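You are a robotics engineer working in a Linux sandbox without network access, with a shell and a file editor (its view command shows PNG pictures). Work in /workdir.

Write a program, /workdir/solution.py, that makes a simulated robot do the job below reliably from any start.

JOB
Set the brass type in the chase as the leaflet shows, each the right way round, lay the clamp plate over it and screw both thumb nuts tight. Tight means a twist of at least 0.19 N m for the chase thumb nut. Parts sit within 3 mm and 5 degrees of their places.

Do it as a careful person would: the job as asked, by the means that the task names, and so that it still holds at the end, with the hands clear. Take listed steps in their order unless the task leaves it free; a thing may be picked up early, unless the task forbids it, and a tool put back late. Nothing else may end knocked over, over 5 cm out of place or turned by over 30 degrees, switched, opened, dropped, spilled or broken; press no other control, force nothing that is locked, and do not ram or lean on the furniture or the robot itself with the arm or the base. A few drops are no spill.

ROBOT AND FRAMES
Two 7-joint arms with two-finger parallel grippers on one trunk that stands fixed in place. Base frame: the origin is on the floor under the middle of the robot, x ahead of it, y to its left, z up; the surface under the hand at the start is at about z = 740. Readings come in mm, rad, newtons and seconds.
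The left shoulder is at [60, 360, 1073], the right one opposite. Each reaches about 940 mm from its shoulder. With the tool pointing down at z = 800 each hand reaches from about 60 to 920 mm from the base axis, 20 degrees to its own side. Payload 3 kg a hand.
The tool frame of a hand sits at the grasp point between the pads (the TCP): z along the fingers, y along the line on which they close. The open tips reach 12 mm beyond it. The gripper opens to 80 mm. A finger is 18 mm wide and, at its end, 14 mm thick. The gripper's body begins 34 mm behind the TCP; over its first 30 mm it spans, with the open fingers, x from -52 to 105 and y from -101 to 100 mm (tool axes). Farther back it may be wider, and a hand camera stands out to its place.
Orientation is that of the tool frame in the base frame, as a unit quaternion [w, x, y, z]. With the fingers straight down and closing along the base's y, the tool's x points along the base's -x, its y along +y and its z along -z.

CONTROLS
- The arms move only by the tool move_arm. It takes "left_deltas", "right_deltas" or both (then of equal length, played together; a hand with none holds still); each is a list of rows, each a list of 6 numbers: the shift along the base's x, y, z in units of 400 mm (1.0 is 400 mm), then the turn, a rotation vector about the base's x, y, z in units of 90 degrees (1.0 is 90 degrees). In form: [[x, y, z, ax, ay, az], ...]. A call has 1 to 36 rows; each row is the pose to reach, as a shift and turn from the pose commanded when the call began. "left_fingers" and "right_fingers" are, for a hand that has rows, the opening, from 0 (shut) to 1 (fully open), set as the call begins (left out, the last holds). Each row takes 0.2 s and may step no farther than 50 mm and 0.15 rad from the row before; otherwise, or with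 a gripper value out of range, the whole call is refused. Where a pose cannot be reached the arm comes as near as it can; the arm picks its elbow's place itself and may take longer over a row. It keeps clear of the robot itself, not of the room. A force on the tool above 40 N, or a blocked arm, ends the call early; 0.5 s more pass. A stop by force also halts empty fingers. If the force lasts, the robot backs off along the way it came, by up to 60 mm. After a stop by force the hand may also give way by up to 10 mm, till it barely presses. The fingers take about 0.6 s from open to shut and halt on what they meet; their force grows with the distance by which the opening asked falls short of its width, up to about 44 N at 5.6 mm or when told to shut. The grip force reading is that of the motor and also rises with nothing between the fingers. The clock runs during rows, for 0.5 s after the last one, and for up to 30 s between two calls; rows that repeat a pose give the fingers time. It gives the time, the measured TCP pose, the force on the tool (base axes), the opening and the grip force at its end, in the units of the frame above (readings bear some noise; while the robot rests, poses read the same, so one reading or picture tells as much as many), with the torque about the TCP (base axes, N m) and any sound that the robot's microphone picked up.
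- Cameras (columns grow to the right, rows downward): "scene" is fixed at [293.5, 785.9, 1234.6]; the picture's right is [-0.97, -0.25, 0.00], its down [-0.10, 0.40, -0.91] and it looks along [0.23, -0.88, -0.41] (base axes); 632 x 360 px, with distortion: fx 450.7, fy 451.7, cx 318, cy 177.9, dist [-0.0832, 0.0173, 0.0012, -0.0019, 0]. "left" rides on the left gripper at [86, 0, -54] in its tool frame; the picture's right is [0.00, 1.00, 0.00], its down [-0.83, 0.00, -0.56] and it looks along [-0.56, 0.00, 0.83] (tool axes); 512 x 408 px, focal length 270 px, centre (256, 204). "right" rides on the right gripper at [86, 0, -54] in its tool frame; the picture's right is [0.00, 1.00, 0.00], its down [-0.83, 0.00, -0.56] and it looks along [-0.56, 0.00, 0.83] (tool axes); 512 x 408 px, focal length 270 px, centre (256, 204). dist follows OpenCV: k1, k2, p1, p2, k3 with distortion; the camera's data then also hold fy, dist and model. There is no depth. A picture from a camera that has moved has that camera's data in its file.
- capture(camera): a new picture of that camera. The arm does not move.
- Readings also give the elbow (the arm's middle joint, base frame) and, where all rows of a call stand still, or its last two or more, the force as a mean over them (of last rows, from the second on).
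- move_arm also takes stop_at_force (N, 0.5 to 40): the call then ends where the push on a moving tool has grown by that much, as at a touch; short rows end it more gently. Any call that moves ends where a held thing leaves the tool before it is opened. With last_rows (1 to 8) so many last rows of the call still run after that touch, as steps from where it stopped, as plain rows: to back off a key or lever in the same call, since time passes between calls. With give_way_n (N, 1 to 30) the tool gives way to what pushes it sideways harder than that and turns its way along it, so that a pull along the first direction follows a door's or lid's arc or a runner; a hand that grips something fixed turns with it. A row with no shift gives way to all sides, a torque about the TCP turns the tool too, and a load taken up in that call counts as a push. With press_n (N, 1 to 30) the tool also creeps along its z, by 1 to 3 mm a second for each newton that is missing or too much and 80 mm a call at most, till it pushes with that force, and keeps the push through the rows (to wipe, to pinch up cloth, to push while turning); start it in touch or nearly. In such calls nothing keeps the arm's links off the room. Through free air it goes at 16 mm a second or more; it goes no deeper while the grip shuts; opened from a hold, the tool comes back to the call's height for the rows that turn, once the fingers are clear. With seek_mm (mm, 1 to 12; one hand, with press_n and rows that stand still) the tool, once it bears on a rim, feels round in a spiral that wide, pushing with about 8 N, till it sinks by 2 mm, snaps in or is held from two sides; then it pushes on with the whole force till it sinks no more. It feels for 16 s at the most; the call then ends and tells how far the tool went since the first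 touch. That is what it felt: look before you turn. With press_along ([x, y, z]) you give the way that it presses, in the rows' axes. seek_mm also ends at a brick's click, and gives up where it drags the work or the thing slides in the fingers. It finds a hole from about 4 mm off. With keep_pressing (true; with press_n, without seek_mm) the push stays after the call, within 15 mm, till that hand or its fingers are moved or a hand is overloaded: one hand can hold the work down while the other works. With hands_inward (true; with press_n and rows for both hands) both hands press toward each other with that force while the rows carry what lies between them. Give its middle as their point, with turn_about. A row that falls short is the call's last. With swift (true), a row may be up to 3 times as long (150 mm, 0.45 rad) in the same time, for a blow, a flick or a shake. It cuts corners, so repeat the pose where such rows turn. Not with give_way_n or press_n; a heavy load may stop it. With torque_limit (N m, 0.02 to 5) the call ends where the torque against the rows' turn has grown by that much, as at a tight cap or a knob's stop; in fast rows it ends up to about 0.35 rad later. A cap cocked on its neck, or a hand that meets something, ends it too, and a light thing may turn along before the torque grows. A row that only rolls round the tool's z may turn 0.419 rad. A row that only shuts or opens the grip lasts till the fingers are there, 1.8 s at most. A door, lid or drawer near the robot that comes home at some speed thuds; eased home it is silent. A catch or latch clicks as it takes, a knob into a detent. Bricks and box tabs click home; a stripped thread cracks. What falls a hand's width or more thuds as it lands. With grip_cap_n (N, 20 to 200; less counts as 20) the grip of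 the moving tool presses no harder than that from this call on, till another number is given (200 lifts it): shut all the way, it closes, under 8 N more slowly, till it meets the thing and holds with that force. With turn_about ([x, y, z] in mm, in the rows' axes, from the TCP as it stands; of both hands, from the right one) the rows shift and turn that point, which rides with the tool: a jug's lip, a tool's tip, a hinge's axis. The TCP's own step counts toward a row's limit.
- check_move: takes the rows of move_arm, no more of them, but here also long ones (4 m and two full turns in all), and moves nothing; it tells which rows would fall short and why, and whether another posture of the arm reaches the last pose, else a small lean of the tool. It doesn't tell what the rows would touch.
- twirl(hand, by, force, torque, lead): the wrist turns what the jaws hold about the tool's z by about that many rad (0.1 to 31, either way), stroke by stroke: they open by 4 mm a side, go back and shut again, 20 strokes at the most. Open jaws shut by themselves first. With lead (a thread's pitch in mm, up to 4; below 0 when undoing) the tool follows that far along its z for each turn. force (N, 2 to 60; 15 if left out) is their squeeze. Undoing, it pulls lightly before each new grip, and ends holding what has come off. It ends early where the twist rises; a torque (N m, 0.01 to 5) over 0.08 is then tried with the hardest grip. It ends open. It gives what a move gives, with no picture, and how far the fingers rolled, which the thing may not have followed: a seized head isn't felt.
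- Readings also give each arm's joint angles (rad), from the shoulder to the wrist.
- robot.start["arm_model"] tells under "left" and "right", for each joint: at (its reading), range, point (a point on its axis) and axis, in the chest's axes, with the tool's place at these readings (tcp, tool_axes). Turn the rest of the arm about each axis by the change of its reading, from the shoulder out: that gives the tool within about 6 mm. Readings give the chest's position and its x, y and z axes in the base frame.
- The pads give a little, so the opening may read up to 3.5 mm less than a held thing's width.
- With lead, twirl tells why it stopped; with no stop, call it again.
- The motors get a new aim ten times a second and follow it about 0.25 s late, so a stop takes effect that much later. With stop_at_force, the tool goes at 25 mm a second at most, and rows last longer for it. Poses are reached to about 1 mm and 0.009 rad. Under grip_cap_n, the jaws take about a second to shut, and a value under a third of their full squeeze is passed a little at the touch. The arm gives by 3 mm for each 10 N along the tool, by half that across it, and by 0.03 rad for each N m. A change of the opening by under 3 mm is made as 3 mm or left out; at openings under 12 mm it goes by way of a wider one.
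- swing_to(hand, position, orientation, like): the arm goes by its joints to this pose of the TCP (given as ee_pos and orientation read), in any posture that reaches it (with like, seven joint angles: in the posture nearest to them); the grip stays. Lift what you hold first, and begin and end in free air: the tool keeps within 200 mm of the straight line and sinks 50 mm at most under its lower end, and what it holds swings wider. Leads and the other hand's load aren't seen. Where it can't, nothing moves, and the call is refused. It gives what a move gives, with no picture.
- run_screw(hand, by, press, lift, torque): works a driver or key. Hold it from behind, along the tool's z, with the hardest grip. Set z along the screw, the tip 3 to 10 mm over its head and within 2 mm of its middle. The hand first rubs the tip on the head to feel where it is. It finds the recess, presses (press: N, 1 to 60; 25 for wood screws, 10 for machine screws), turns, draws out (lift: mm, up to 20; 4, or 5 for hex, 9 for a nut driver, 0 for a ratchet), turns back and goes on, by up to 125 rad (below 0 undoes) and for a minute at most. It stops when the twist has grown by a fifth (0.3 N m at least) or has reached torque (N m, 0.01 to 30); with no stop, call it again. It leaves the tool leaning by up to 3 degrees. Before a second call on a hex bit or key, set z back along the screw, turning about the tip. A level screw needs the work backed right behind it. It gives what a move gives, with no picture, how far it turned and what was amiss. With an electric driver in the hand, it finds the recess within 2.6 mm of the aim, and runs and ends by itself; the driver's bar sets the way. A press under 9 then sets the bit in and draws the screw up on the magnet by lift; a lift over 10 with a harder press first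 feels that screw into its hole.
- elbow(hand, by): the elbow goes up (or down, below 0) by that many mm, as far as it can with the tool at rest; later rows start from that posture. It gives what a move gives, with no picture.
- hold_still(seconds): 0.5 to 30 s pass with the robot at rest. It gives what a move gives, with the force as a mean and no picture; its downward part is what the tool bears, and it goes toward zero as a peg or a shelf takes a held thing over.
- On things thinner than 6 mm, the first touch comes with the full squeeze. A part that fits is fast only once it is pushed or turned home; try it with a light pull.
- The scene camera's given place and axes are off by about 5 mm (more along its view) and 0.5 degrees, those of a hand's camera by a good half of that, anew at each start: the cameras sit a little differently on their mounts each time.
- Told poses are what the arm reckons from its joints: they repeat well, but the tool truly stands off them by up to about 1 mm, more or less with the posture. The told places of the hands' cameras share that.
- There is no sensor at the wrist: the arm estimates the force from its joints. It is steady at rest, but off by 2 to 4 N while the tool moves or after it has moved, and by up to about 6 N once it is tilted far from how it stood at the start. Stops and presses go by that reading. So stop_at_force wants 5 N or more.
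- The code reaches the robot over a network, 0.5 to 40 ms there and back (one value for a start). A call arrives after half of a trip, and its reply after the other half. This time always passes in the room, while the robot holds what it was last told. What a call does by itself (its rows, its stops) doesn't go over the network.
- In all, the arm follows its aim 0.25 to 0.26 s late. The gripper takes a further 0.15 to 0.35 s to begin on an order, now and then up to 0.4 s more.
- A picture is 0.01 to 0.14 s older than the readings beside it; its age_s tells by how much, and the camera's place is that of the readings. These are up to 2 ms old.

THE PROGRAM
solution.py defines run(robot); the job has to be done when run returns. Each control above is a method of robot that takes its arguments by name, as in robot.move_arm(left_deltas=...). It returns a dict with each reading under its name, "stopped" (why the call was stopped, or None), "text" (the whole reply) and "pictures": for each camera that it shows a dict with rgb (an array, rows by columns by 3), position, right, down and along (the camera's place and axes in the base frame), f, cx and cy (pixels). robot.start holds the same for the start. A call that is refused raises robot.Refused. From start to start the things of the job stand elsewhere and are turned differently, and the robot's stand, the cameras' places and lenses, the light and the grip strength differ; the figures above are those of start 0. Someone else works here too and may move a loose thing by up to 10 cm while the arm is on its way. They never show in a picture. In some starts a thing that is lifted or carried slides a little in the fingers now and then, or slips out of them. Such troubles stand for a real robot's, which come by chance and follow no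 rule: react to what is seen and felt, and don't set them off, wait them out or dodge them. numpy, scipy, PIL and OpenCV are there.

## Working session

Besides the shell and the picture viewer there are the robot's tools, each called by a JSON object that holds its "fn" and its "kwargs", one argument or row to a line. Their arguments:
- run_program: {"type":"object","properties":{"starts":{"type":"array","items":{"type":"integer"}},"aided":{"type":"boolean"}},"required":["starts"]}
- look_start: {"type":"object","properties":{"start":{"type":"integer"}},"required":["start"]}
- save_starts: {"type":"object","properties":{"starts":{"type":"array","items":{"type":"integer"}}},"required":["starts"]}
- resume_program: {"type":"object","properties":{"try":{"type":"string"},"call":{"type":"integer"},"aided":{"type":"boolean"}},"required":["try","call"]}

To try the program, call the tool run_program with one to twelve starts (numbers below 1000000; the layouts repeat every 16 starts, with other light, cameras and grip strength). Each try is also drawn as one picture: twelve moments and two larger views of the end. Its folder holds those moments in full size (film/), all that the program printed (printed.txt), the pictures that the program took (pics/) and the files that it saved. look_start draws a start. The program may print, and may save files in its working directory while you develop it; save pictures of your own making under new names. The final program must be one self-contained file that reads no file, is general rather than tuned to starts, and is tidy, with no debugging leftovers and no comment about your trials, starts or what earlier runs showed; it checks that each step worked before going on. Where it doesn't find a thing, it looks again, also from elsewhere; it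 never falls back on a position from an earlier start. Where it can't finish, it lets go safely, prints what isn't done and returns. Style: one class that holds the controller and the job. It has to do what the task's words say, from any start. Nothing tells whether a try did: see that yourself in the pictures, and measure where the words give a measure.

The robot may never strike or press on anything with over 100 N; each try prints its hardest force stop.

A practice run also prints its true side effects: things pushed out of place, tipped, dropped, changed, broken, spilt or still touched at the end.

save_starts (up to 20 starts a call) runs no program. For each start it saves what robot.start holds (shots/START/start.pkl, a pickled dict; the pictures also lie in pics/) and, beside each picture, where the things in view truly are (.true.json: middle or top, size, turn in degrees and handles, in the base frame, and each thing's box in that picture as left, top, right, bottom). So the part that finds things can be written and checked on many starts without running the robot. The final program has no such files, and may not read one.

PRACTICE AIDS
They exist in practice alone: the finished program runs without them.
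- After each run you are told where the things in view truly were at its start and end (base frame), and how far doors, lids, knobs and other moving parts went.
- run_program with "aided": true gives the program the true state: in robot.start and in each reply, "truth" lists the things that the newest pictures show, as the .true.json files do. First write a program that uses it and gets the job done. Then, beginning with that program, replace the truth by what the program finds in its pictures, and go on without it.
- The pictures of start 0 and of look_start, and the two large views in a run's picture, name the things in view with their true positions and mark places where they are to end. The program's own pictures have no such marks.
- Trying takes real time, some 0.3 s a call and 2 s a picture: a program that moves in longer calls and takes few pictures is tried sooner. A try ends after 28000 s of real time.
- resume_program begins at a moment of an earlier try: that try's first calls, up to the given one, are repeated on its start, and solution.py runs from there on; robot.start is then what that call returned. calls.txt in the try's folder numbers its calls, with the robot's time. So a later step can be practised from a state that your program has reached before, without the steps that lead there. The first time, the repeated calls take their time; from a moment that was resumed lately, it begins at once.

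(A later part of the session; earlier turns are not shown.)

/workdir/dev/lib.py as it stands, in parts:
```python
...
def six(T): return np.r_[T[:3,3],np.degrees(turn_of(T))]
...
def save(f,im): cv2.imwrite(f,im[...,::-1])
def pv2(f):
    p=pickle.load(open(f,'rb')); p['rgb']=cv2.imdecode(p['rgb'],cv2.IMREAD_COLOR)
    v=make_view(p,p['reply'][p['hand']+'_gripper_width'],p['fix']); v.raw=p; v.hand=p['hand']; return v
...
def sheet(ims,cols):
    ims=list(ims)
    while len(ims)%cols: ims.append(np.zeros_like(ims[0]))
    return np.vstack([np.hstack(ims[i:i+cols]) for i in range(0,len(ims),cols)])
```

```bash
cd /workdir && sed -n 1,380p src/c_job.py
```

```text
# --------------------------------------------------------------------------------------- job

HANDS = {"right": 1, "left": -1}  # the way to which each wrist's range of turn lies
DOWN = upright()
STROKE = np.radians(36)  # a nut is turned this far to either side, so the fingers miss the type
CARRY = 44.0  # height of a carried thing's underside
NUDGES = [(0, 0), (0, 0.5), (0, -0.5), (0.8, 0), (-0.8, 0), (0.6, 0.9), (0.6, -0.9), (1.5, 0), (-1.5, 0)]


def kind_of(name):
    return name.split()[0]


def slot(kind):
    """Where a piece goes in the chase, so that the row stands in the middle of the pocket."""
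    widths, k = [WIDTH[other] + 0.15 for other in ROW], ROW.index(kind)
    return flat((sum(widths[k + 1:]) - sum(widths[:k])) / 2, 0, FLOOR)


def grasps(kind):
    """The ways to hold a kind of thing; those that are plain can take it to its place."""
    def way(cost, plain, width, opening, tips, x=0.0, y=0.0, yaw=0, pitch=0, spin=0):
        yaw, pitch, spin = np.radians([yaw, pitch, spin])
        tool = upright(x, y, tips + 4 + 7 * abs(np.sin(pitch)), yaw, pitch) @ flat(z=-8)
        return SimpleNamespace(cost=cost + 20 * abs(pitch), plain=plain, width=width,
                               opening=opening, tool=tool, spin=flat(yaw=spin))

    leans = (0, -10, 10, -18, 18, -25, -31, -37)
    if kind == "nut":
        return [way(8 - slack / 2, pitch == 0, 26, 26 + slack, 2.5, 0, 0, yaw, pitch, spin)
                for slack, yaw, pitch, spin in product((14, 7), (0, 180), leans, range(0, 360, 20))]
    if kind == "plate":
        return [way(abs(x) / 4 + abs(y) / 2 + tips + 2, True, 48, 62 + 1.5 * abs(y), tips, x, y,
                    yaw, pitch, spin)
                for tips, x, y, yaw, pitch, spin in product(
                    (-2, 1.5), (0, -22, 22, -44, 44), (0, -6, 6, -12, 12), (0, 180),
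                    (0, -8, 8, -15, 15), (0, 180))]
    return [way(tips - slack / 2 + (yaw % 180) / 30, pitch == yaw % 180 == 0, width, width + slack,
                tips, -2 * (yaw % 180 == 0), 0, yaw, pitch)
            for slack, tips, yaw, pitch in product((13, 7), (8.5, 12.5), (0, 90, 180, 270), leans)
            for width in [WIDTH[kind] if yaw % 180 else 22]]


class Typesetter:
    """Finds the parts with the hand cameras and assembles the chase, one hand at a time."""

    def __init__(self, robot):
        self.robot = robot
        self.state = robot.start  # the latest readings
        self.hand = "right"  # the hand at work; the other one is parked
        chest = np.array(robot.start["chest position"])
        self.shoulder = {hand: chest + (60, -360 * side, 0) for hand, side in HANDS.items()}
        self.fix = {hand: np.eye(4) for hand in HANDS}  # how each camera sits off its told place
        self.offset = {hand: np.zeros(3) for hand in HANDS}  # from told tool to the camera's frame
        self.lag = np.eye(4)  # from the measured pose of the tool to the commanded one
        self.chases = {}  # the chase as each hand measures it
        self.things = {}  # name -> pose
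        self.scores = {}  # name -> how well it was seen
        self.lost = {}  # kind -> where it was last
        self.placed = {}  # name -> pose in the chase
        self.held, self.in_hand = None, None  # name and pose in the tool frame
        self.nuts_seen = 0

    # ---- moving

    @property
    def chase(self):
        return self.chases[self.hand]

    @property
    def table(self):
        return self.chase[2, 3] if self.hand in self.chases else TABLE

    @property
    def tool(self):
        w, *xyz = self.reading("orientation")
        return pose(self.reading("ee_pos") + self.offset[self.hand],
                    Rotation.from_quat([*xyz, w]).as_rotvec())

    @property
    def commanded(self):
        return self.tool @ self.lag

    def reading(self, name):
        return self.state[f"{self.hand}_{name}"]

    def wrist(self, hand, T):
        """The yaw in the middle of the wrist's range at T, and how far T is turned from it."""
        x, y, _ = T[:3, 3] - self.shoulder[hand]
        middle = np.arctan2(y, x) + HANDS[hand] * np.pi / 4
        return middle, wrap(yaw_of(T) - middle)

    def strain(self, hand, T):
        """0 for a pose that the arm reaches with ease, 1 and more at and past its limits."""
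        x, y, z = carry(inv(T), self.shoulder[hand])
        stretch = np.hypot(np.hypot(x, y) - 88, z + 210)
        return max(0, (stretch - 660) / 52, (abs(self.wrist(hand, T)[1]) - 2.1) / 0.6)

    def route(self, stations, step=40.0, turn=0.14):
        """The poses that lead through the stations, turning the way that the wrist can go."""
        places = []
        for T in stations:
            yaw = sum(self.wrist(self.hand, T))
            places.append(np.r_[T[:3, 3], yaw, turn_of(flat(yaw=-yaw) @ T @ DOWN)])
        poses = []
        for a, b in zip(places, places[1:]):
            d = b - a
            n = int(max(norm(d[:3]) / step, (abs(d[3]) + norm(d[4:])) / turn)) + 1
            poses += [flat(*p[:4]) @ pose(turn=p[4:]) @ DOWN for p in np.linspace(a, b, n + 1)[1:]]
        return poses

    def rows(self, poses):
        start = self.commanded
        return [[*((T[:3, 3] - start[:3, 3]) / 400).tolist(),
                 *(turn_of(T @ inv(start)) / (np.pi / 2)).tolist()] for T in poses]

    def move(self, *stations, step=40.0, turn=0.14, **stop):
        """Move the tool through the stations. Tells whether the stop asked for ended the move."""
        poses = self.route([self.commanded, *stations], step, turn)
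        for k in range(0, len(poses), 20):
            rows = self.rows(poses[k:k + 20])
            rows += rows[-1:] * (2 if k + 20 >= len(poses) else 0)
            self.state = self.robot.move_arm(**{f"{self.hand}_deltas": rows}, **stop)
            self.reckon(poses[k:k + 20][-1])
            if self.held and self.reading("gripper_width") < 8:
                raise RuntimeError(f"the {kind_of(self.held)} slipped out of the fingers")
            if self.state["stopped"]:
                if stop:
                    return True
                raise RuntimeError(self.state["stopped"])
        if norm(self.tool[:3, 3] - poses[-1][:3, 3]) > 8:
            raise RuntimeError(f"the {self.hand} arm fell short")
        return False

    def reckon(self, goal):
        """The joints move in small steps, so a miss is only half made up for by the next move."""
        miss = inv(self.tool) @ goal
        shift, turn = miss[:3, 3], turn_of(miss)
        arrived = norm(shift) < 4 and not self.state["stopped"]
        self.lag = pose(shift * (0.5, 0.5, 1) * arrived, turn * (norm(turn) < 0.011))

    def lift(self, by, step=8.0):
        self.move(raised(self.commanded, by), step=step)

    def feel(self, goal, step=4.0):
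        """Move slowly, and stop at a touch."""
        return self.move(goal, step=step, stop_at_force=7)

    def grip(self, opening):
        self.state = self.robot.move_arm(**{f"{self.hand}_deltas": [[0.0] * 6],
                                            f"{self.hand}_fingers": min(opening / 80, 1.0)})
        return self.reading("gripper_width")

    def can_follow(self, stations):
        rows = self.rows(self.route([self.commanded, *stations], step=300, turn=1.2))
        reply = self.robot.check_move(**{f"{self.hand}_deltas": rows})
        return "every row is in reach" in reply["text"]

    def obstacles(self, but=None):
        return np.vstack([np.zeros((0, 3))] + [carry(T, TOPS[kind_of(name)])
                                               for name, T in self.things.items()
                                               if name not in (but, self.held)])

    def room(self, T, opening, points):
        """The gap between the hand at T and these points; 0 where it would graze the table."""
        boxes = fingers(opening) + PALM
        if min(carry(T, corners(box))[:, 2].min() for box in boxes) < self.table + 1:
            return 0.0
        return gap(T, boxes, points)

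    def safe_way(self, start, goal):
        """Stations from start to goal above the parts, drawn back where the leaflet is near."""
        below = -self.in_hand[2, 3] if self.held else -30
        level = self.table + CARRY - below
        ends = [raised(T, max(0, level - T[2, 3])) for T in (start, goal)]
        points, opening = self.obstacles(), self.reading("gripper_width")
        wanted = min(12, *(self.room(T, opening, points) - 1 for T in ends))
        for back in (0, 60, 120, 180):
            stations = [ends[0], *(flat(-back) @ T for T in ends if back), ends[1]]
            if all(self.room(T, opening, points) >= wanted for T in self.route(stations)):
                break
        return stations + [goal]

    def travel(self, goal):
        self.move(*self.safe_way(self.tool, goal), step=30.0 if self.held else 45.0)

    def park(self):
        start = self.tool
        home = upright(400, -430 * HANDS[self.hand], self.table + 260)
        self.move(*self.safe_way(start, raised(home, -120))[:-1], home, step=45.0)
        self.raise_elbow()

    def raise_elbow(self):
        self.state = self.robot.elbow(hand=self.hand, by=300)

    def use(self, hand):
        if hand != self.hand:
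            self.park()
            self.hand, self.lag = hand, np.eye(4)

    # ---- looking

    def look(self):
        picture = self.robot.capture(camera=self.hand)["pictures"][self.hand]
        view = make_view(picture, self.reading("gripper_width"), self.fix[self.hand])
        self.offset[self.hand] = (view.told @ inv(MOUNT))[:3, 3] - self.reading("ee_pos")
        view.hand = self.hand
        return view

    def aim(self, hand, point, distance, yaw, pitch):
        """The tool pose from which the camera faces a point; yaw counts from the arm's line."""
        x, y, _ = point - self.shoulder[hand]
        eye = upright(*point, np.arctan2(y, x) + HANDS[hand] * np.radians(yaw), np.radians(pitch))
        eye[:3, :3] = eye[:3, :3] @ MOUNT[:3, :3]
        return eye @ flat(z=-distance) @ inv(MOUNT)

    def look_at(self, point, distance):
        """A view of the point with whichever hand gets there, or None."""
        points = self.obstacles()
        near = sorted(HANDS, key=lambda hand: norm(point - self.shoulder[hand])
                      - 80 * (hand == self.hand))
        for (yaw, pitch), hand in product([(0, -25), (170, -25), (0, -10), (0, 5), (0, 20)], near):
            T = self.aim(hand, point, distance, yaw, pitch)
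            if self.strain(hand, T) < 0.8 and self.room(T, 80, points) > 20:
                self.use(hand)
                if self.can_follow(self.safe_way(self.tool, T)):
                    self.travel(T)
                    return self.look()
        return None

    def hide_placed(self, view):
        for name in self.placed:
            view = without(view, self.things[name], BOXES[kind_of(name)])
        return view

    def survey(self):
        """Find the chase from high up, calibrate both cameras on it, then find the rest."""
        views = []
        for self.hand in HANDS:
            views.append(self.look())
            self.park()
        posts = [(380, 230, -20), (620, 270, -12), (560, -30, 0), (430, -30, -10), (640, 60, 10)]
        for hand in ("left", "right"):
            self.use(hand)
            for k, (x, y, pitch) in enumerate(posts):
                if k < 3 or "chase" not in self.things:
                    eye = upright(x, -y * HANDS[hand], TABLE + 335, 0, np.radians(pitch))
                    self.move(eye @ pose(-MOUNT[:3, 3]), step=45.0)
                    views.append(self.look())
                    self.seek_chase(views[-1])
        if "chase" not in self.things:
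            raise RuntimeError("the chase was not found")
        for view in views:
            self.seek_leaflet(view)
        for hand in ("right", "left"):
            self.use(hand)
            views += self.calibrate_hand()
        self.scores.pop("leaflet", None)
        for view in views:
            view.eye = view.told @ self.fix[view.hand]
            self.seek_leaflet(view)
        for view in views:
            self.scan(view)

    def note(self, name, T, score):
        """Keep a sighting if it is the best so far, or if the thing has plainly been moved."""
        shifted = name in self.things and apart(T, self.things[name]) > 15 and score > 0.88
        if shifted or score > self.scores.get(name, 0):
            self.things[name], self.scores[name] = T, score

    def forget(self, name):
        self.lost[kind_of(name)] = self.things.pop(name)
        self.scores.pop(name, None)
        self.placed.pop(name, None)

    def seek_chase(self, view):
        for stripe in red_stripes(view, TABLE + FLOOR, 200):
            T, score = fit(view, "base", stripe @ flat(0, 38, -FLOOR), (6, 6, 3, 0, 0, 0.04),
                           (8, 4, 2, 1.5))
            if score > 0.85 and in_sight(view, T):
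                self.note("chase", T, score)

    def seek_leaflet(self, view):
        for stripe in red_stripes(view, self.table + SHEET[2, 3], 155):
            T, score = fit(view, "leaflet", raised(stripe, -SHEET[2, 3]), (6, 6, 0.5, 0, 0, 0.03),
                           (10, 6, 3, 2))
            if score > 0.75 and in_sight(view, T @ SHEET @ flat(y=30)):
                self.note("leaflet", T, score)

    def calibrate_hand(self):
        points = self.obstacles()
        for distance in (165, 200):
            views = []
            for yaw, pitch in ((-70, 0), (0, 20), (0, -25), (75, 0), (165, -25)):
                T = self.aim(self.hand, self.things["chase"][:3, 3], distance, yaw, pitch)
                if (self.strain(self.hand, T) < 1 and self.room(T, 80, points) > 10
                        and self.can_follow(self.safe_way(self.tool, T))):
                    self.travel(T)
                    views.append(self.look())
            fix, chase, score = calibrate(views, self.things["chase"]) if views[2:] else (0, 0, 0)
            if score > 0.7:
                self.fix[self.hand], self.chases[self.hand] = fix, chase
                self.things["chase"] = chase
                return views
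        raise RuntimeError(f"the {self.hand} camera could not be calibrated on the chase")

    def scan(self, view):
        """Note the loose parts that this view shows."""
        view = self.hide_placed(view)
        if "leaflet" in self.things:
            view = without(view, self.things["leaflet"] @ SHEET, [PAGE], 8)
        table = self.chases[view.hand][2, 3]
        for x, y in brass_spots(view, table + 13):
            kind, T, score = name_brass(view, flat(x, y, table))
            if score < 0.76:
                continue
            if kind == "nut":
                known = [name for name in self.loose("nut") if apart(T, self.things[name]) < 20]
                self.nuts_seen += not known
                self.note(known[0] if known else f"nut {self.nuts_seen}", T, score)
            elif kind not in self.placed:
                self.note(kind, T, score)
        if "plate" not in self.things:
            below = view.eye[:3, 3] + view.eye[:3, 2] * (table - view.eye[2, 3]) / view.eye[2, 2]
            T, _ = match(view, "plate", all_round(flat(*below[:2], table + 18), 5, 180), 270)
            T, score = fit(view, "plate", T, (5, 5, 6, 0, 0, 0.06), (6, 4, 2, 1.5))
            if score > 0.75 and all(in_sight(view, T @ flat(x)) for x in (-STUD, STUD)):
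                self.note("plate", T, score)
                self.things.setdefault("rest", flat(*T[:2, 3], table, yaw_of(T)))

    def loose(self, kind):
        return [name for name in self.things if kind_of(name) == kind and name not in self.placed]

    def find(self, kind):
        """The names of the loose things of a kind; looks over the table till there is one."""
        last = self.lost.get(kind, self.chase)[:3, 3] * (1, 1, 0)
        spots = sorted(grid(380, 800, -330, 450, 200).reshape(-1, 3), key=lambda p: norm(p - last))
        for spot, distance in [(last, 260), (last, 170)] + [(spot, 260) for spot in spots]:
            if self.loose(kind):
                break
            view = self.look_at(spot + (0, 0, self.table), distance)
            if view:
                self.scan(view)
        if not self.loose(kind):
            raise RuntimeError(f"the {kind} was not found")
        return self.loose(kind)

    def refind(self, name, view):
        """Measure a thing anew from close by; it may have been moved since it was last seen."""
        kind, before = kind_of(name), self.things[name]
        turns = [before @ flat(yaw=yaw) for yaw in ((0,) if kind == "nut" else (0, -0.1, 0.1))]
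        T, _ = match(view, kind, turns, 9)
        sigma = (2, 2, 2 if kind == "plate" else 0.5, 0, 0, 0 if kind == "nut" else 0.08)
        T, score = fit(view, kind, T, sigma, REACHES[kind])
        if score < (0.8 if kind in WIDTH else 0.7):
            self.forget(name)
            self.scan(view)
            raise RuntimeError(f"the {kind} is not where it was")
        self.things[name], self.scores[name] = T, score

    def measure_chase(self, view):
        view = self.hide_placed(view)
        if self.held:
            view = without(view, self.tool @ self.in_hand, BOXES[kind_of(self.held)], 2)
        T, score = fit(view, "chase", self.chase, (1, 1, 0.3, 0, 0, 0.004), (4, 2, 1.5))
        if score > 0.6:
            self.chases[self.hand] = T

    def measure_hold(self, view):
        """Measure how the held thing sits in the fingers, in which it may have slid."""
        kind, tool = kind_of(self.held), self.tool
        view = view if kind == "plate" else self.hide_placed(view)
        before = tool @ self.in_hand
        sigma = (3, 3, 3, *(0.005 + 0.15 * abs(self.in_hand[1, :3])))
        fits = [fit(view, kind, before, sigma, REACHES[kind])]
        for pitch in np.radians([0, -8, 8, -16, 16, -26, 26]):
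            if max(score for _, score in fits) > 0.78:
                break
```

```bash
cd /workdir && sed -n 381,760p src/c_job.py; cat src/d_debug.py; cat dev/lib.py; cat dev/head.py; cat build.sh; ls runs dev
```

```text
            T, _ = match(view, kind, [tool @ pose(turn=(0, pitch, 0)) @ self.in_hand], 12)
            fits.append(fit(view, kind, T, sigma, REACHES[kind]))
        T, score = max(fits, key=lambda f: f[1])
        if score < 0.62:
            raise RuntimeError(f"cannot see how the {kind} sits in the fingers")
        change = inv(before) @ T
        if kind != "plate" and abs(change[2, 3]) < 1.5 and tilt_of(change) < 0.04:
            # One picture tells height and tilt less well than the grip did.
            T, _ = fit(view, kind, before, (2, 2, 0, 0, 0, sigma[5]), REACHES[kind])
        self.in_hand = inv(tool) @ T

    # ---- taking and putting down

    def delivers(self, hand, grasp, kind, goal):
        """How hard it is for the hand to bring a thing so held to its goal in the chase."""
        swings = (-STROKE, STROKE) if kind == "nut" else (0,)
        tools = [self.chases[hand] @ goal @ flat(yaw=yaw) @ grasp.tool for yaw in swings]
        return max(self.strain(hand, T) for T in tools) if grasp.plain else np.inf

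    def options(self, name, goal):
        """All ways to take a thing, the best first; those that need no second grip lead."""
        kind, points, found = kind_of(name), self.obstacles(but=name), []
        for hand, grasp in product(HANDS, grasps(kind)):
            T = self.things[name] @ grasp.spin @ grasp.tool
            strains = self.strain(hand, T), self.delivers(hand, grasp, kind, goal)
            direct = strains[1] < 1
            if strains[0] < 1 and (direct or kind != "plate"):
                cost = (grasp.cost + 6 * strains[0] + (6 * strains[1] if direct else 40)
                        + norm(T[:3, 3] - self.shoulder[hand]) / 100
                        + abs(self.wrist(hand, T)[1]) / 2)
                found.append(SimpleNamespace(hand=hand, grasp=grasp, direct=direct, tool=T, cost=cost))
        roomy = []
        for option in sorted(found, key=lambda option: option.cost):
            if len(roomy) > 12 and option.cost > roomy[0].cost + 20:
                break
            room = self.room(option.tool, option.grasp.opening, points)
            if room > 1.5:
                option.cost += 3 * max(0, 7 - room)
                roomy.append(option)
        return sorted(roomy, key=lambda option: option.cost)

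    def free_spots(self, name, near):
        """Poses on the bare table for a thing, the nearest first."""
        points = np.vstack([self.obstacles(but=name), carry(self.chase, TOPS["chase"])])
        spots = grid(380, 740, -330, 330, 30, self.table).reshape(-1, 3)
        for spot in sorted(spots, key=lambda p: sum(norm(p - T[:3, 3]) for T in near)):
            if norm((points - spot)[:, :2], axis=1).min() > (115 if name == "plate" else 50):
                yield from all_round(flat(*spot), 30)

    def stopover(self, name, option, goal):
        """A place to put a thing down from which a plain grip takes it on to its goal."""
        kind, points = kind_of(name), self.obstacles(but=name)
        onward = [(hand, grasp) for hand, grasp in product(HANDS, grasps(kind))
                  if self.delivers(hand, grasp, kind, goal) < 0.9]
        for spot in self.free_spots(name, (option.tool, self.chase)):
            T = spot @ option.grasp.tool
            if (self.strain(option.hand, T) < 0.4 and self.room(T, 50, points) > 8
                    and any(self.strain(hand, spot @ grasp.spin @ grasp.tool) < 0.2
                            for hand, grasp in onward)):
                return spot
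        return None

    def fetch(self, kind, goal):
        """End with a thing of this kind held so that it can be brought to its goal."""
        for _ in range(3):
            choices = sorted(((option, name) for name in self.find(kind)
                              for option in self.options(name, goal)[:12]), key=lambda c: c[0].cost)
            for option, name in choices:
                self.use(option.hand)
                spot = self.chase @ goal if option.direct else self.stopover(name, option, goal)
                if spot is None:
                    continue
                above = [raised(T, 60) for T in (option.tool, spot @ option.grasp.tool)]
                if self.can_follow([above[0], option.tool, *above, raised(above[1], -60)]):
                    break
            else:
                raise RuntimeError(f"no hand can take the {kind}")
            self.pick(name, option.grasp)
            if option.direct:
                return name
            self.put_down(spot)
        raise RuntimeError(f"found no grip that takes the {kind} to its place")

    def pick(self, name, grasp):
        self.grip(grasp.opening)
        self.things[name] = self.things[name] @ grasp.spin
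        self.travel(raised(self.things[name] @ grasp.tool, 70))
        view = self.look()
        self.refind(name, view)
        seen = self.things[name]
        self.scan(view)
        self.things[name] = seen
        self.move(raised(seen @ grasp.tool, 26))
        self.refind(name, self.look())
        T = self.things[name] @ grasp.tool
        if self.room(T, grasp.opening, self.obstacles(but=name)) < 0.5:
            raise RuntimeError(f"there is no room for the fingers at the {kind_of(name)}")
        self.move(raised(T, 18))
        for _ in range(2):
            if not self.feel(T, step=5.0) or self.tool[2, 3] < T[2, 3] + 1.5:
                break
        else:
            self.forget(name)
            raise RuntimeError(f"the fingers met something on the way to the {kind_of(name)}")
        if abs(self.grip(0) - grasp.width + 0.7) > 2:
            self.forget(name)
            raise RuntimeError(f"the fingers missed the {kind_of(name)}")
        self.held, self.in_hand = name, inv(self.tool) @ self.things[name]
        self.in_hand[1, 3] = 0
        self.lift(15)
        self.measure_hold(self.look())

    def release(self):
        """Let go, no wider than needed, and lift the hand off."""
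        name, self.held = self.held, None
        if name:
            self.things[name] = self.tool @ self.in_hand
        self.grip(self.reading("gripper_width") + 10)
        self.lift(45, step=15.0)

    def put_down(self, spot):
        self.travel(raised(spot, CARRY) @ inv(self.in_hand))
        self.move(raised(spot, 15) @ inv(self.in_hand))
        self.measure_hold(self.look())
        self.feel(raised(spot, -3) @ inv(self.in_hand))
        name = self.held
        self.release()
        self.things[name] = spot

    def let_go(self):
        """After a mishap: put down what is held, and get the hand clear."""
        name = self.held
        if name and self.reading("gripper_width") > 8:
            try:
                grasp = inv(self.in_hand)
                self.put_down(next(T for T in self.free_spots(name, [self.tool])
                                   if self.strain(self.hand, T @ grasp) < 0.5))
                return
            except (RuntimeError, StopIteration, self.robot.Refused):
                if self.held and self.reading("gripper_width") > 8:
                    self.feel(raised(self.tool, self.table + 13 - self.tool[2, 3]))
        self.release()
        if name:
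            self.forget(name)

    # ---- assembling

    def steer(self):
        view = self.look()
        self.measure_hold(view)
        self.measure_chase(view)

    def bring(self, T, z, step=4.0):
        """Ease the held thing to the pose T in the chase at height z. Tells of a touch."""
        return self.feel(self.chase @ raised(T, z - T[2, 3]) @ inv(self.in_hand), step)

    def held_pose(self):
        return inv(self.chase) @ self.tool @ self.in_hand

    def attempts(self, goal, edge, sidestep=0.0):
        """Lower the held thing to its goal past an edge at that height, nudged anew each time.

        It comes down by sidestep short of its goal, and is moved there just above the edge.
        """
        self.travel(self.chase @ flat(-sidestep, 0, CARRY - goal[2, 3]) @ goal @ inv(self.in_hand))
        self.steer()
        for dx, dy in NUDGES:
            aim = flat(-dx * np.copysign(1, goal[0, 3]), dy) @ goal
            if tilt_of(self.chase @ aim @ inv(self.in_hand) @ DOWN) > 0.33:
                raise RuntimeError(f"the {kind_of(self.held)} has turned in the fingers")
            touched = self.bring(flat(-sidestep) @ aim, edge + 9, step=5.0)
            self.steer()
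            if not (touched or any(self.bring(aim, edge + z) for z in (5, 2.5))):
                self.bring(aim, goal[2, 3] - 2, step=2.0)
                yield self.held_pose()
            self.lift(max(3, edge + 9 - self.held_pose()[2, 3]))
        raise RuntimeError(f"the {kind_of(self.held)} does not go into its place")

    def inspect(self, name, view, goal):
        """Tell whether a thing lies at its goal in the chase, and note it as placed."""
        kind = kind_of(name)
        self.placed[name], self.things[name] = goal, self.chase @ goal
        self.measure_chase(view)
        T = self.chase @ goal
        if kind == "plate":
            T, score = fit(view, kind, T, (2, 2, 3, 0.03, 0.03, 0.03), REACHES[kind])
        else:
            T, _ = match(view, kind, [T], 4)
            T, score = fit(view, kind, T, (2, 2, 0, 0, 0, 0.05 * (kind != "nut")), REACHES[kind])
        off = inv(self.chase @ goal) @ T
        self.things[name], self.placed[name] = T, inv(self.chase) @ T
        return score > 0.7 and norm(off[:3, 3]) < 2.5 and norm(turn_of(off)) < 0.06

    def set_type(self, kind):
        self.fetch(kind, slot(kind))
        for T in self.attempts(slot(kind), FLOOR + 5.5, sidestep=2.5 * (kind != ROW[0])):
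            if T[2, 3] < FLOOR + 2.2:
                break
        self.release()
        if not self.inspect(kind, self.look(), slot(kind)):
            self.forget(kind)
            raise RuntimeError(f"the {kind} does not sit in its place")

    def lay_plate(self):
        sides = [self.placed[kind][1, 3] for kind in ROW]
        goal = flat(0, np.clip((max(sides) + min(sides)) / 2, -0.3, 0.3), SEAT)
        self.fetch("plate", goal)
        for T in self.attempts(goal, FLOOR + FACE):
            if T[2, 3] < SEAT + 3.5:
                break
        self.release()
        if not self.inspect("plate", self.look(), goal):
            self.forget("plate")
            raise RuntimeError("the plate does not lie flat on the chase")

    def fit_nut(self, stud):
        started = [name for name, T in self.placed.items() if apart(T, flat(stud)) < 8]
        name = started[0] if started else self.start_nut(stud)
        self.screw_down(name)
        self.release()
        if not self.inspect(name, self.look(), flat(stud, 0, SEAT + 6)):
            raise RuntimeError("the nut is not down on the plate")

    def start_nut(self, stud):
        """Set a nut on the stud and turn it till the thread has taken. Gives its name."""
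        goal = flat(stud, 0, STUD_TIP - 1)
        name = self.fetch("nut", goal)
        for T in self.attempts(goal @ flat(yaw=STROKE), STUD_TIP):
            self.move(self.chase @ T @ flat(z=-0.7, yaw=-2 * STROKE) @ inv(self.in_hand))
            if self.holds_fast():
                break
        self.placed[name] = flat(*self.held_pose()[:3, 3])
        self.things[name], self.held = self.chase @ goal, None
        return name

    def holds_fast(self):
        """A light pull shows whether the thread has taken."""
        before = self.tool[2, 3]
        self.lift(3.5, step=2.0)
        risen = self.tool[2, 3] - before
        self.lift(-2.8, step=2.0)
        return risen < 1.6

    def screw_down(self, name):
        """Turn the nut stroke by stroke, and in small steps once it bears, till it is tight."""
        nut = self.placed[name]
        grasp = min((upright(z=14.5, yaw=yaw) for yaw in (0, np.pi)),
                    key=lambda T: abs(self.wrist(self.hand, self.chase @ nut @ T)[1]))
        bearing, twists = False, []
        for _ in range(60):
            self.grip(35)
            start = self.chase @ nut @ flat(yaw=STROKE) @ grasp
            if norm(start[:3, 3] - self.tool[:3, 3]) > 8:
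                self.travel(raised(start, 20))
            self.move(start)
            if abs(self.grip(0) - 25) > 2:
                self.forget(name)
                raise RuntimeError("the nut is no longer on its stud")
            left = 2 * STROKE
            while left > 0.05:
                start, by = self.commanded, min(left, 0.07) if bearing else left
                stopped = self.move(start @ flat(z=LEAD * by / (2 * np.pi), yaw=by), turn=0.1,
                                    **({} if bearing else {"torque_limit": 0.3}))
                turned = wrap(yaw_of(start) - yaw_of(self.tool)) if stopped else by
                left -= turned
                nut[2, 3] = max(nut[2, 3] - LEAD * turned / (2 * np.pi), SEAT + 6)
                bearing = bearing or stopped
                twists.append(self.reading("wrist_torque")[2])
                if sum(twist > 1.7 * TIGHT for twist in twists) >= 3:
                    return
            bearing = bearing and max(twists[-18:]) > TIGHT
        raise RuntimeError("the nut does not get tight")

    def run(self):
        steps = [("the survey of the table", self.survey)]
        steps += [(f"type {kind}", lambda kind=kind: self.set_type(kind)) for kind in ROW]
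        steps += [("the clamp plate", self.lay_plate)]
        steps += [(f"the {side} nut", lambda stud=stud: self.fit_nut(stud))
                  for side, stud in (("right", STUD), ("left", -STUD))]
        for k, (title, step) in enumerate(steps):
            for _ in range(6):
                try:
                    step()
                    break
                except (RuntimeError, self.robot.Refused) as trouble:
                    print(f"{title}: {trouble}")
                    self.let_go()
            else:
                print("Not done:", ", ".join(title for title, _ in steps[k:]))
                break
        else:
            print("The type is set, the plate is on and both nuts are tight.")
        self.park()


def run(robot):
    Typesetter(robot).run()


# ---- DEBUG SHIM
import functools, pickle, time
_LOG = open("log.txt", "w")
def six(T): return np.round(np.r_[T[:3, 3], np.degrees(turn_of(T))], 2).tolist()
def _fmt(a):
    if isinstance(a, np.ndarray) and a.shape == (4, 4): return str(six(a))
    if isinstance(a, np.ndarray): return str(np.round(a, 2).tolist()) if a.size < 10 else 'arr'
    if isinstance(a, SimpleNamespace): return f"view{a.n}" if hasattr(a, 'n') else '{' + ' '.join(f"{k}={_fmt(v)}" for k, v in vars(a).items() if k not in ('rgb','free','past_fingers')) + '}'
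    if isinstance(a, (list, tuple)): return '(' + ' '.join(_fmt(b) for b in a[:4]) + ')'
    if isinstance(a, float): return f"{a:.2f}"
    return str(a)
def log(*a): print(*[_fmt(x) for x in a], file=_LOG, flush=True)
_fit = fit
_quiet = [0]
def fit(view, kind, T, sigma, reaches=(2, 1.5)):
    r = _fit(view, kind, T, sigma, reaches)
    if not _quiet[0]: log('      fit', view, kind, r[1], 'd', inv(T) @ r[0], 'at', r[0])
    return r
def _wrap(name, quiet=False, before=True):
    f = getattr(Typesetter, name)
    @functools.wraps(f)
    def g(self, *a, **k):
        if before: log(f"[{self.state['time_s']:.0f} c{self.robot.n} {self.hand}]", name, *a, *k.items())
        _quiet[0] += quiet
        try: r = f(self, *a, **k)
        except Exception as e:
            log('   !!', name, repr(e)); raise
        finally: _quiet[0] -= quiet
        if name in ('measure_hold',): log('      in_hand', inv(self.in_hand @ np.eye(4))[:3, 3], self.in_hand, 'w', self.reading('gripper_width'))
        if name in ('bring',): log('      ->', r, self.held_pose(), self.reading('contact_force'))
        if name in ('inspect',): log('      ->', r, self.placed.get(a[0]))
        if name in ('holds_fast', 'stopover') or (name == 'can_follow' and not r): log('      ->', name, r)
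        if name == 'calibrate_hand': log('      ->', len(r), self.fix[self.hand], self.chase)
        if name == 'survey':
            for n, T in self.things.items(): log('      ', n, T, self.scores.get(n))
        return r
    setattr(Typesetter, name, g)
for _n in ('survey', 'scan', 'seek_chase', 'seek_leaflet'): _wrap(_n, True, _n == 'survey')
for _n in 'calibrate_hand set_type lay_plate fit_nut pick put_down let_go bring inspect holds_fast start_nut stopover look_at screw_down release forget park'.split(): _wrap(_n)
for _n in ('measure_hold', 'can_follow'): _wrap(_n, False, False)
_look = Typesetter.look
def _look2(self):
    v = _look(self); v.n = self.robot.shots; return v
Typesetter.look = _look2
class Spy:
    def __init__(s, r): s.r = r; s.start = r.start; s.Refused = r.Refused; s.n = 0; s.shots = 0; s.job = None
    def __getattr__(s, name):
        def f(**k):
            s.n += 1
            try: r = getattr(s.r, name)(**k)
            except s.Refused as e:
                log('   REFUSED', name, str(e)[:300]); raise
            t = r.get('text', '')
            if name == 'capture':
                s.shots += 1; j = s.job; h = k['camera']
                p = dict(r['pictures'][h]); p['rgb'] = cv2.imencode('.png', p['rgb'])[1]
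                pickle.dump(dict(p, hand=h, truth=r.get('truth'), fix=j.fix[h], chase=j.chases.get(h), held=j.held, in_hand=j.in_hand, things=j.things, placed=j.placed, tool=j.tool,
                                 reply={a: b for a, b in j.state.items() if a not in ('pictures', 'truth', 'arm_model')}), open(f'v{s.shots:03d}.pkl', 'wb'))
            elif name == 'check_move':
                if 'every row' not in t: log('   check:', t[:400])
            else:
                extra = t.split('chest axes')[-1].split('\n', 1)[1:]
                if r.get('stopped') and 'stop_at_force' not in k or extra or 'reach' in t or 'sound' in t: log(f'   c{s.n}', name, str(r.get('stopped'))[:200], extra, [l[:200] for l in t.split('\n') if 'reach' in l or 'sound' in l])
                h = s.job.hand
                if 'torque_limit' in k or (s.job.placed and not s.job.held and r[h + '_grip_force'] > 20 and name == 'move_arm' and h + '_fingers' not in k):
                    log(f'   c{s.n} turn', r[h + '_ee_pos'], r[h + '_contact_force'], r[h + '_wrist_torque'][2], r[h + '_gripper_width'], r[h + '_grip_force'])
            return r
        return f
def run(robot):
    spy = Spy(robot); spy.job = Typesetter(spy); t = time.time()
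    spy.job.run(); log('done', time.time() - t)
import pickle,glob,sys,time
exec(open('/workdir/src/a_head.py').read()+open('/workdir/src/b_vision.py').read())
np.set_printoptions(precision=2,suppress=True,linewidth=200)
def pv(f,fix=np.eye(4)):
    p=pickle.load(open(f,'rb')); v=make_view(p,p['reply'][p['hand']+'_gripper_width'],fix); v.raw=p; v.hand=p['hand']; return v
def six(T): return np.r_[T[:3,3],np.degrees(turn_of(T))]
def overlay(v,items,scale=2):
    im=np.clip(v.rgb*np.where(v.free,1,.6)[...,None],0,255); im=(255*(im/255)**.7).astype(np.uint8)
    im=cv2.resize(im,None,fx=scale,fy=scale,interpolation=cv2.INTER_CUBIC)
    for k,T in items:
        for q in pixels(v,carry(inv(v.eye)@T,EDGES[k][:,:3])): cv2.circle(im,tuple(int(a) for a in np.round((q+.5)*scale-.5)),0 if scale<3 else 1,(255,0,255),-1)
    return im
def save(f,im): cv2.imwrite(f,im[...,::-1])
def pv2(f):
    p=pickle.load(open(f,'rb')); p['rgb']=cv2.imdecode(p['rgb'],cv2.IMREAD_COLOR)
    v=make_view(p,p['reply'][p['hand']+'_gripper_width'],p['fix']); v.raw=p; v.hand=p['hand']; return v
def crop(v,T,items=(),half=60,scale=5,gamma=.7):
    c=pixels(v,(inv(v.eye)@T)[:3,3]); x0=int(np.clip(c[0]-half,0,512-2*half)); y0=int(np.clip(c[1]-half,0,408-2*half))
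    im=np.clip(v.rgb[y0:y0+2*half,x0:x0+2*half],0,255); im=(255*(im/255)**gamma).astype(np.uint8)
    im=cv2.resize(im,None,fx=scale,fy=scale,interpolation=cv2.INTER_CUBIC)
    for k,M in items:
        P=EDGES[k][:,:3] if isinstance(k,str) else k
        for q in pixels(v,carry(inv(v.eye)@M,P)): cv2.circle(im,tuple(int(a) for a in np.round((q+.5-(x0,y0))*scale-.5)),1,(255,0,255),-1)
    return im
def sheet(ims,cols):
    ims=list(ims)
    while len(ims)%cols: ims.append(np.zeros_like(ims[0]))
    return np.vstack([np.hstack(ims[i:i+cols]) for i in range(0,len(ims),cols)])
import numpy as np, cv2, pickle
from scipy.spatial.transform import Rotation as Rot
DOWN = np.array([[-1.,0,0],[0,1,0],[0,0,-1]])
def ori(yaw=0,pitch=0):
    """yaw about base z; pitch>0 turns the fingers forward (away from camera side)"""
    return Rot.from_euler('z',yaw,degrees=True).as_matrix() @ Rot.from_euler('y',-pitch,degrees=True).as_matrix() @ DOWN
CAM=np.array([86,0,-54.])
class B:
    def __init__(s,robot):
        s.r=robot; s.last=robot.start; s.cmd={}
        for h in ('left','right'):
            s.cmd[h]=s.pose(h)
        s.n=0
    def pose(s,h):
        q=s.last[h+'_orientation']
        return np.array(s.last[h+'_ee_pos'],float), Rot.from_quat([q[1],q[2],q[3],q[0]]).as_matrix()
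    def go(s,h,p,R=None,step=40,astep=0.14,hold=0,**kw):
        p0,R0=s.cmd[h]; p=np.array(p,float)
        if R is None: R=R0
        rv=Rot.from_matrix(R@R0.T).as_rotvec()
        n=max(1,int(np.ceil(max(np.linalg.norm(p-p0)/step,np.linalg.norm(rv)/astep))))
        rows=[list((p-p0)*k/n/400)+list(rv*k/n/(np.pi/2)) for k in range(1,n+1)]
        rows+= [rows[-1]]*hold
        if 'fingers' in kw: kw[h+'_fingers']=kw.pop('fingers')
        s.last=s.r.move_arm(**{h+'_deltas':rows},**kw)
        s.cmd[h]=(p,R)
        if s.last['stopped'] or 'out of reach' in s.last['text']:
            print('stopped',s.last['stopped'],[l for l in s.last['text'].split('\n') if 'reach' in l]); s.cmd[h]=s.pose(h)
        return s.last
    def snap(s,h,name=None):
        r=s.r.capture(camera=h); p=r['pictures'][h]
        if name: pickle.dump(dict(p,hand=h,cmd=s.cmd[h],truth=r.get('truth'),reply={k:v for k,v in s.last.items() if k!='pictures'}),open(f'{name}.pkl','wb')); cv2.imwrite(f'{name}.png',p['rgb'][...,::-1])
        return p
    def look(s,h,target,dist,yaw=0,pitch=0,name=None):
        R=ori(yaw,pitch); al=R@np.array([-0.563,0,0.8265])
        c=np.array(target)-al*dist
        s.go(h,c-R@CAM,R,hold=3)
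        return s.snap(h,name)
    def cam_at(s,h,c,yaw,pitch,name):
        R=ori(yaw,pitch); s.go(h,np.array(c,float)-R@CAM,R,hold=3); return s.snap(h,name)
def say(b,h,tag):
    r=b.last; R=b.pose(h)[1]
    print(tag,r['time_s'],np.round(r[h+'_ee_pos'],1).tolist(),round(np.degrees(np.arctan2(-R[0,1],R[1,1])),1),'F',r[h+'_contact_force'],'M',r[h+'_wrist_torque'],'w',r[h+'_gripper_width'],'g',r[h+'_grip_force'],(r['stopped'] or '')[:50])
def tr(b,h,name,first=False):
    for t in b.r.capture(camera=h)['truth']:
        if name in t['name']:
            print('   ',t['centre'],t['yaw'],t['tilt'],t['foot_top_z'],{k:v for k,v in t.items() if k not in ('name','centre','yaw','tilt','foot_top_z','size')})
            if first: break
def tail(b): return b.last['text'].split('chest axes')[1].split('\n',1)[1:]
#!/bin/bash
cd /workdir
cat src/a_head.py src/b_vision.py src/c_job.py > solution.py
[ "$1" = final ] || cat src/d_debug.py >> solution.py
python3 -m py_compile solution.py && wc -l solution.py
dev:
base.py
c1.py
chasefit.pkl
d1.py
fitchase.py
fitchase2.py
geo.py
glyph_txt.py
glyphdata.pkl
glyphs.py
head.py
j1.py
l1.py
lib.py
meas.py
mkpoly.py
mont.py
n1.py
n2.py
n3.py
n4.py
n5.py
p1.py
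t1.py
t2.py
t3.py
t4.py
vis.py
vis2.py

runs:
002_start1
003_start0
004_start1
005_start0
005_start1
005_start2
005_start3
005_start4
005_start5
005_start6
005_start7
006_start10
006_start11
006_start12
006_start13
006_start14
006_start15
006_start8
006_start9
007_start13
007_start15
008_start1
009_start1
010_start1
011_start1
012_start1
013_start1
014_start1
015_start1
016_start0
016_start1
016_start2
016_start3
016_start4
016_start5
```

```bash
cd /workdir && for s in 0 1 2 3 4 5; do echo "== $s"; cat runs/016_start$s/printed.txt | head -30; grep -n "left the tool\|slipped" runs/016_start$s/log.txt | head; done; ls runs/016_start0 | head -20; cat runs/016_start0/calls.txt | head -5
```

```text
== 0
type sprig: the sprig slipped out of the fingers
type sprig: the sprig was not found
type sprig: the sprig was not found
type sprig: the sprig was not found
type sprig: the sprig was not found
type sprig: the sprig was not found
Not done: type sprig, type T, type E, type A, type tea, the clamp plate, the right nut, the left nut
52:   c85 move_arm stopped in row 4 (left hand): the held thing left the tool; the commanded pose is now the measured one (stopped in row 4 (left hand): the held thing left the tool; the commanded pose is now the measured one) ()
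53:   !! set_type RuntimeError('the sprig slipped out of the fingers')
== 1
the right nut: the nut does not go into its place
The type is set, the plate is on and both nuts are tight.
== 2
the clamp plate: the plate was not found
the clamp plate: the plate was not found
the clamp plate: the plate was not found
the clamp plate: the plate was not found
the clamp plate: the plate was not found
the clamp plate: the plate was not found
Not done: the clamp plate, the right nut, the left nut
== 3
type sprig: the sprig slipped out of the fingers
type T: the T is not where it was
the clamp plate: the plate was not found
the clamp plate: the plate was not found
the clamp plate: the plate was not found
the clamp plate: the plate was not found
the clamp plate: the plate was not found
the clamp plate: the plate was not found
Not done: the clamp plate, the right nut, the left nut
37:   c65 move_arm stopped in row 7 (right hand): the held thing left the tool; the commanded pose is now the measured one (stopped in row 7 (right hand): the held thing left the tool; the commanded pose is now the measured one) ()
38:   !! put_down RuntimeError('the sprig slipped out of the fingers')
39:   !! set_type RuntimeError('the sprig slipped out of the fingers')
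== 4
type sprig: the sprig is not where it was
the clamp plate: the plate was not found
the clamp plate: the plate was not found
the clamp plate: the plate was not found
the clamp plate: the plate was not found
the clamp plate: the plate was not found
the clamp plate: the plate was not found
Not done: the clamp plate, the right nut, the left nut
== 5
type sprig: found no grip that takes the sprig to its place
type T: the T slipped out of the fingers
type T: the T slipped out of the fingers
type T: the T was not found
type T: the T was not found
type T: the T was not found
type T: the T was not found
Not done: type T, type E, type A, type tea, the clamp plate, the right nut, the left nut
132:   c151 move_arm stopped in row 6 (left hand): the held thing left the tool; the commanded pose is now the measured one (stopped in row 6 (left hand): the held thing left the tool; the commanded pose is now the measured one) ()
133:   !! set_type RuntimeError('the T slipped out of the fingers')
145:   c168 move_arm stopped in row 8 (left hand): the held thing left the tool; the commanded pose is now the measured one (stopped in row 8 (left hand): the held thing left the tool; the commanded pose is now the measured one) ()
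146:   !! set_type RuntimeError('the T slipped out of the fingers')
calls.txt
film
film.png
log.txt
pics
printed.txt
solution.py
v001.pkl
v002.pkl
v003.pkl
v004.pkl
v005.pkl
v006.pkl
v007.pkl
v008.pkl
v009.pkl
v010.pkl
v011.pkl
v012.pkl
v013.pkl
1 0.0 s capture
2 3.2 s move_arm
3 4.0 s elbow
4 4.1 s capture
5 7.2 s move_arm
```

View /workdir/start0/pics/000_scene.png

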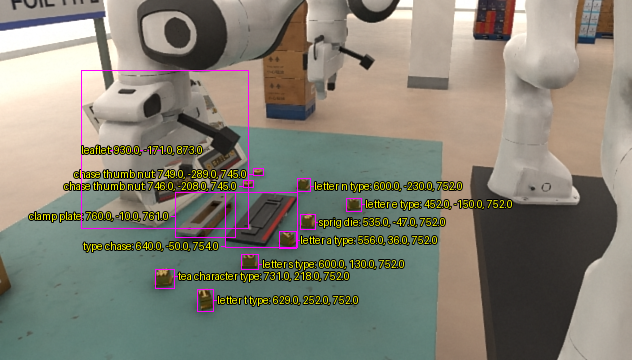

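```bash
cd /workdir && grep -n "fit_nut" runs/016_start1/log.txt; awk '/fit_nut/{c++} c==1' runs/016_start1/log.txt | cut -c1-190 | head -48
```

```text
231:[313 c221 left] fit_nut 78.00
378:   !! fit_nut RuntimeError('the nut does not go into its place')
384:[461 c323 right] fit_nut 78.00
519:[829 c520 right] fit_nut -78.00
[313 c221 left] fit_nut 78.00
[313 c221 left] start_nut 78.00
[313 c221 left] park
   c223 elbow None () (left hand out of reach, approached as far as the arm can: row 1)
[318 c224 right] pick nut 1 {cost=1.00 plain=True width=26 opening=40 tool=[0.0, -0.0, 14.5, -180.0, 0.0, 0.0] spin=[0.0, 0.0, 0.0, -0.0, -0.0, -120.0]}
      fit view62 nut 0.97 d [0.91, 0.27, 0.91, -0.0, 0.0, -0.0] at [616.11, -118.03, 740.69, 0.0, -0.0, -120.0]
      fit view63 nut 1.00 d [0.12, 0.17, 0.02, -0.0, 0.0, 0.0] at [615.17, -118.49, 740.71, 0.0, 0.0, -120.0]
      fit view64 nut 0.99 d [-0.16, 0.0, -0.74, 0.06, -0.12, 0.0] at [615.02, -118.57, 755.42, -0.09, -0.14, -120.0]
      fit view64 nut 0.93 d [0.63, -0.02, 0.0, 0.0, -0.0, 0.0] at [614.61, -119.25, 756.16, 0.0, -0.0, -120.0]
      in_hand [-0.51, -0.0, 14.45] [0.49, 0.02, 14.45, 179.9, 0.16, 0.09] w 24.70
      fit view65 nut 0.86 d [2.13, 0.07, 1.27, 0.14, -3.42, 0.0] at [592.18, 20.14, 786.06, -1.31, -3.0, -54.19]
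      in_hand [-1.85, -0.04, 13.31] [2.63, -0.05, 13.18, -179.88, -0.15, 5.27] w 24.70
      fit view65 chase 0.73 d [0.04, -0.2, 0.25, -0.0, 0.0, 0.22] at [589.38, 98.93, 740.76, 0.0, 0.0, -89.68]
[333 c236 right] bring [78.0, 0.0, 28.0, 0.0, 0.0, 36.0] 38.00 (step 5.00)
      -> False [78.17, -0.31, 38.77, -0.05, 0.23, 36.2] (-0.30 0.90 -1.10)
      fit view66 nut 0.93 d [1.44, 0.11, 0.9, 0.14, -0.2, -0.0] at [590.61, 19.86, 780.17, 0.17, -0.05, -53.48]
      fit view66 nut 0.91 d [-0.11, -0.0, -0.0, -0.0, -0.0, -0.0] at [589.6, 21.05, 779.28, 0.13, 0.2, -53.48]
      in_hand [-1.74, -0.04, 13.31] [2.52, -0.04, 13.19, -179.88, -0.15, 5.27] w 24.70
      fit view66 chase 0.77 d [0.03, 0.11, -0.16, 0.0, -0.0, 0.01] at [589.48, 98.9, 740.6, 0.0, 0.0, -89.67]
[334 c238 right] bring [78.0, 0.0, 28.0, 0.0, 0.0, 36.0] 34.00
      -> False [77.65, -0.13, 34.08, -0.05, 0.23, 36.19] (0.20 1.80 -0.20)
[336 c239 right] bring [78.0, 0.0, 28.0, 0.0, 0.0, 36.0] 31.50
      -> False [77.75, -0.13, 32.08, -0.05, 0.23, 36.19] (0.00 2.20 -0.40)
[337 c240 right] bring [78.0, 0.0, 28.0, 0.0, 0.0, 36.0] 26.00 (step 2.00)
   c241 move_arm stopped in row 4 (right hand): the force on the tool changed by as much as was asked; the commanded pose now lies on the row's line, as far along as the tool got (stopped in
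      -> True [77.95, 0.07, 30.68, -0.05, 0.23, 36.19] (0.40 2.50 -0.80)
[341 c242 right] holds_fast
      -> holds_fast False
[345 c245 right] bring [78.0, 0.5, 28.0, 0.0, 0.0, 36.0] 38.00 (step 5.00)
      -> False [78.23, 0.7, 38.08, 0.19, 0.31, 35.82] (-1.40 0.30 -2.40)
      fit view67 nut 0.89 d [0.74, -0.04, 0.44, 0.13, -1.22, 0.0] at [590.97, 20.2, 779.44, -0.09, -1.1, -53.85]
      fit view67 nut 0.89 d [-0.0, -0.07, 0.0, -0.0, -0.0, -0.0] at [590.51, 20.78, 779.0, 0.36, 0.08, -53.85]
      in_hand [-1.74, 0.04, 13.31] [2.51, 0.03, 13.19, -179.88, -0.15, 5.27] w 24.70
      fit view67 chase 0.75 d [-0.15, 0.11, 0.05, 0.0, -0.0, -0.12] at [589.59, 99.05, 740.65, 0.0, 0.0, -89.79]
[347 c247 right] bring [78.0, 0.5, 28.0, 0.0, 0.0, 36.0] 34.00
      -> False [77.87, 0.63, 33.55, 0.19, 0.31, 35.94] (-0.20 -0.20 -2.10)
[349 c248 right] bring [78.0, 0.5, 28.0, 0.0, 0.0, 36.0] 31.50
      -> False [77.87, 0.53, 31.55, 0.19, 0.31, 35.94] (0.70 -0.50 -1.80)
[350 c249 right] bring [78.0, 0.5, 28.0, 0.0, 0.0, 36.0] 26.00 (step 2.00)
   c250 move_arm stopped in row 3 (right hand): the force on the tool changed by as much as was asked; the commanded pose now lies on the row's line, as far along as the tool got (stopped in
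      -> True [77.87, 0.93, 30.75, 0.19, 0.31, 35.94] (0.60 -1.00 -1.20)
[354 c251 right] holds_fast
      -> holds_fast False
[358 c254 right] bring [78.0, -0.5, 28.0, 0.0, 0.0, 36.0] 38.00 (step 5.00)
      -> False [78.26, -0.46, 37.76, 0.11, -0.1, 35.89] (0.40 -0.40 -0.40)
      fit view68 nut 0.86 d [1.23, 0.07, 0.69, 0.15, -1.53, 0.0] at [589.95, 19.68, 779.07, -0.57, -1.63, -53.89]
      fit view68 nut 0.95 d [0.08, 0.01, 0.0, -0.0, 0.0, 0.0] at [589.23, 20.57, 778.38, 0.0, -0.15, -53.89]
      in_hand [-1.82, 0.02, 13.31] [2.59, 0.02, 13.18, -179.88, -0.15, 5.27] w 24.70
```

```bash
cd /workdir && cat > dev/f1.py <<'E'
exec(open('dev/lib.py').read())
ims=[]
for n in (63,64,65,66):
    v=pv2(f'runs/016_start1/v{n:03d}.pkl'); r=v.raw
    print(n,r.get('age_s'),r['reply'][v.hand+'_gripper_width'],six(inv(r['tool'])@v.told), r['reply'][v.hand+'_joint angles'])
    im=np.clip(v.rgb[180:408,150:362],0,255); im=(255*(im/255)**.7).astype(np.uint8)
    ims.append(cv2.resize(im,None,fx=3,fy=3,interpolation=cv2.INTER_CUBIC))
save('/tmp/a.png',sheet(ims,2))
E
python3 dev/f1.py
```

```text
63 0.043 40.6 [ 86.26   0.11 -54.3  -26.85 -26.67  87.13] [0.576, 0.646, -0.159, 1.972, 0.183, 0.538, -0.759]
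64 0.054 24.7 [ 86.02  -0.27 -54.96 -26.87 -26.75  87.1 ] [0.567, 0.667, -0.148, 1.97, 0.183, 0.517, -0.759]
65 0.045 24.7 [ 86.1   -0.32 -53.9  -26.83 -26.83  86.99] [0.552, 0.705, 0.077, 1.785, -0.077, 0.651, -1.525]
66 0.03 24.7 [ 86.02  -0.23 -53.94 -26.86 -26.87  87.07] [0.501, 0.719, 0.126, 1.785, -0.031, 0.644, -1.59]
```

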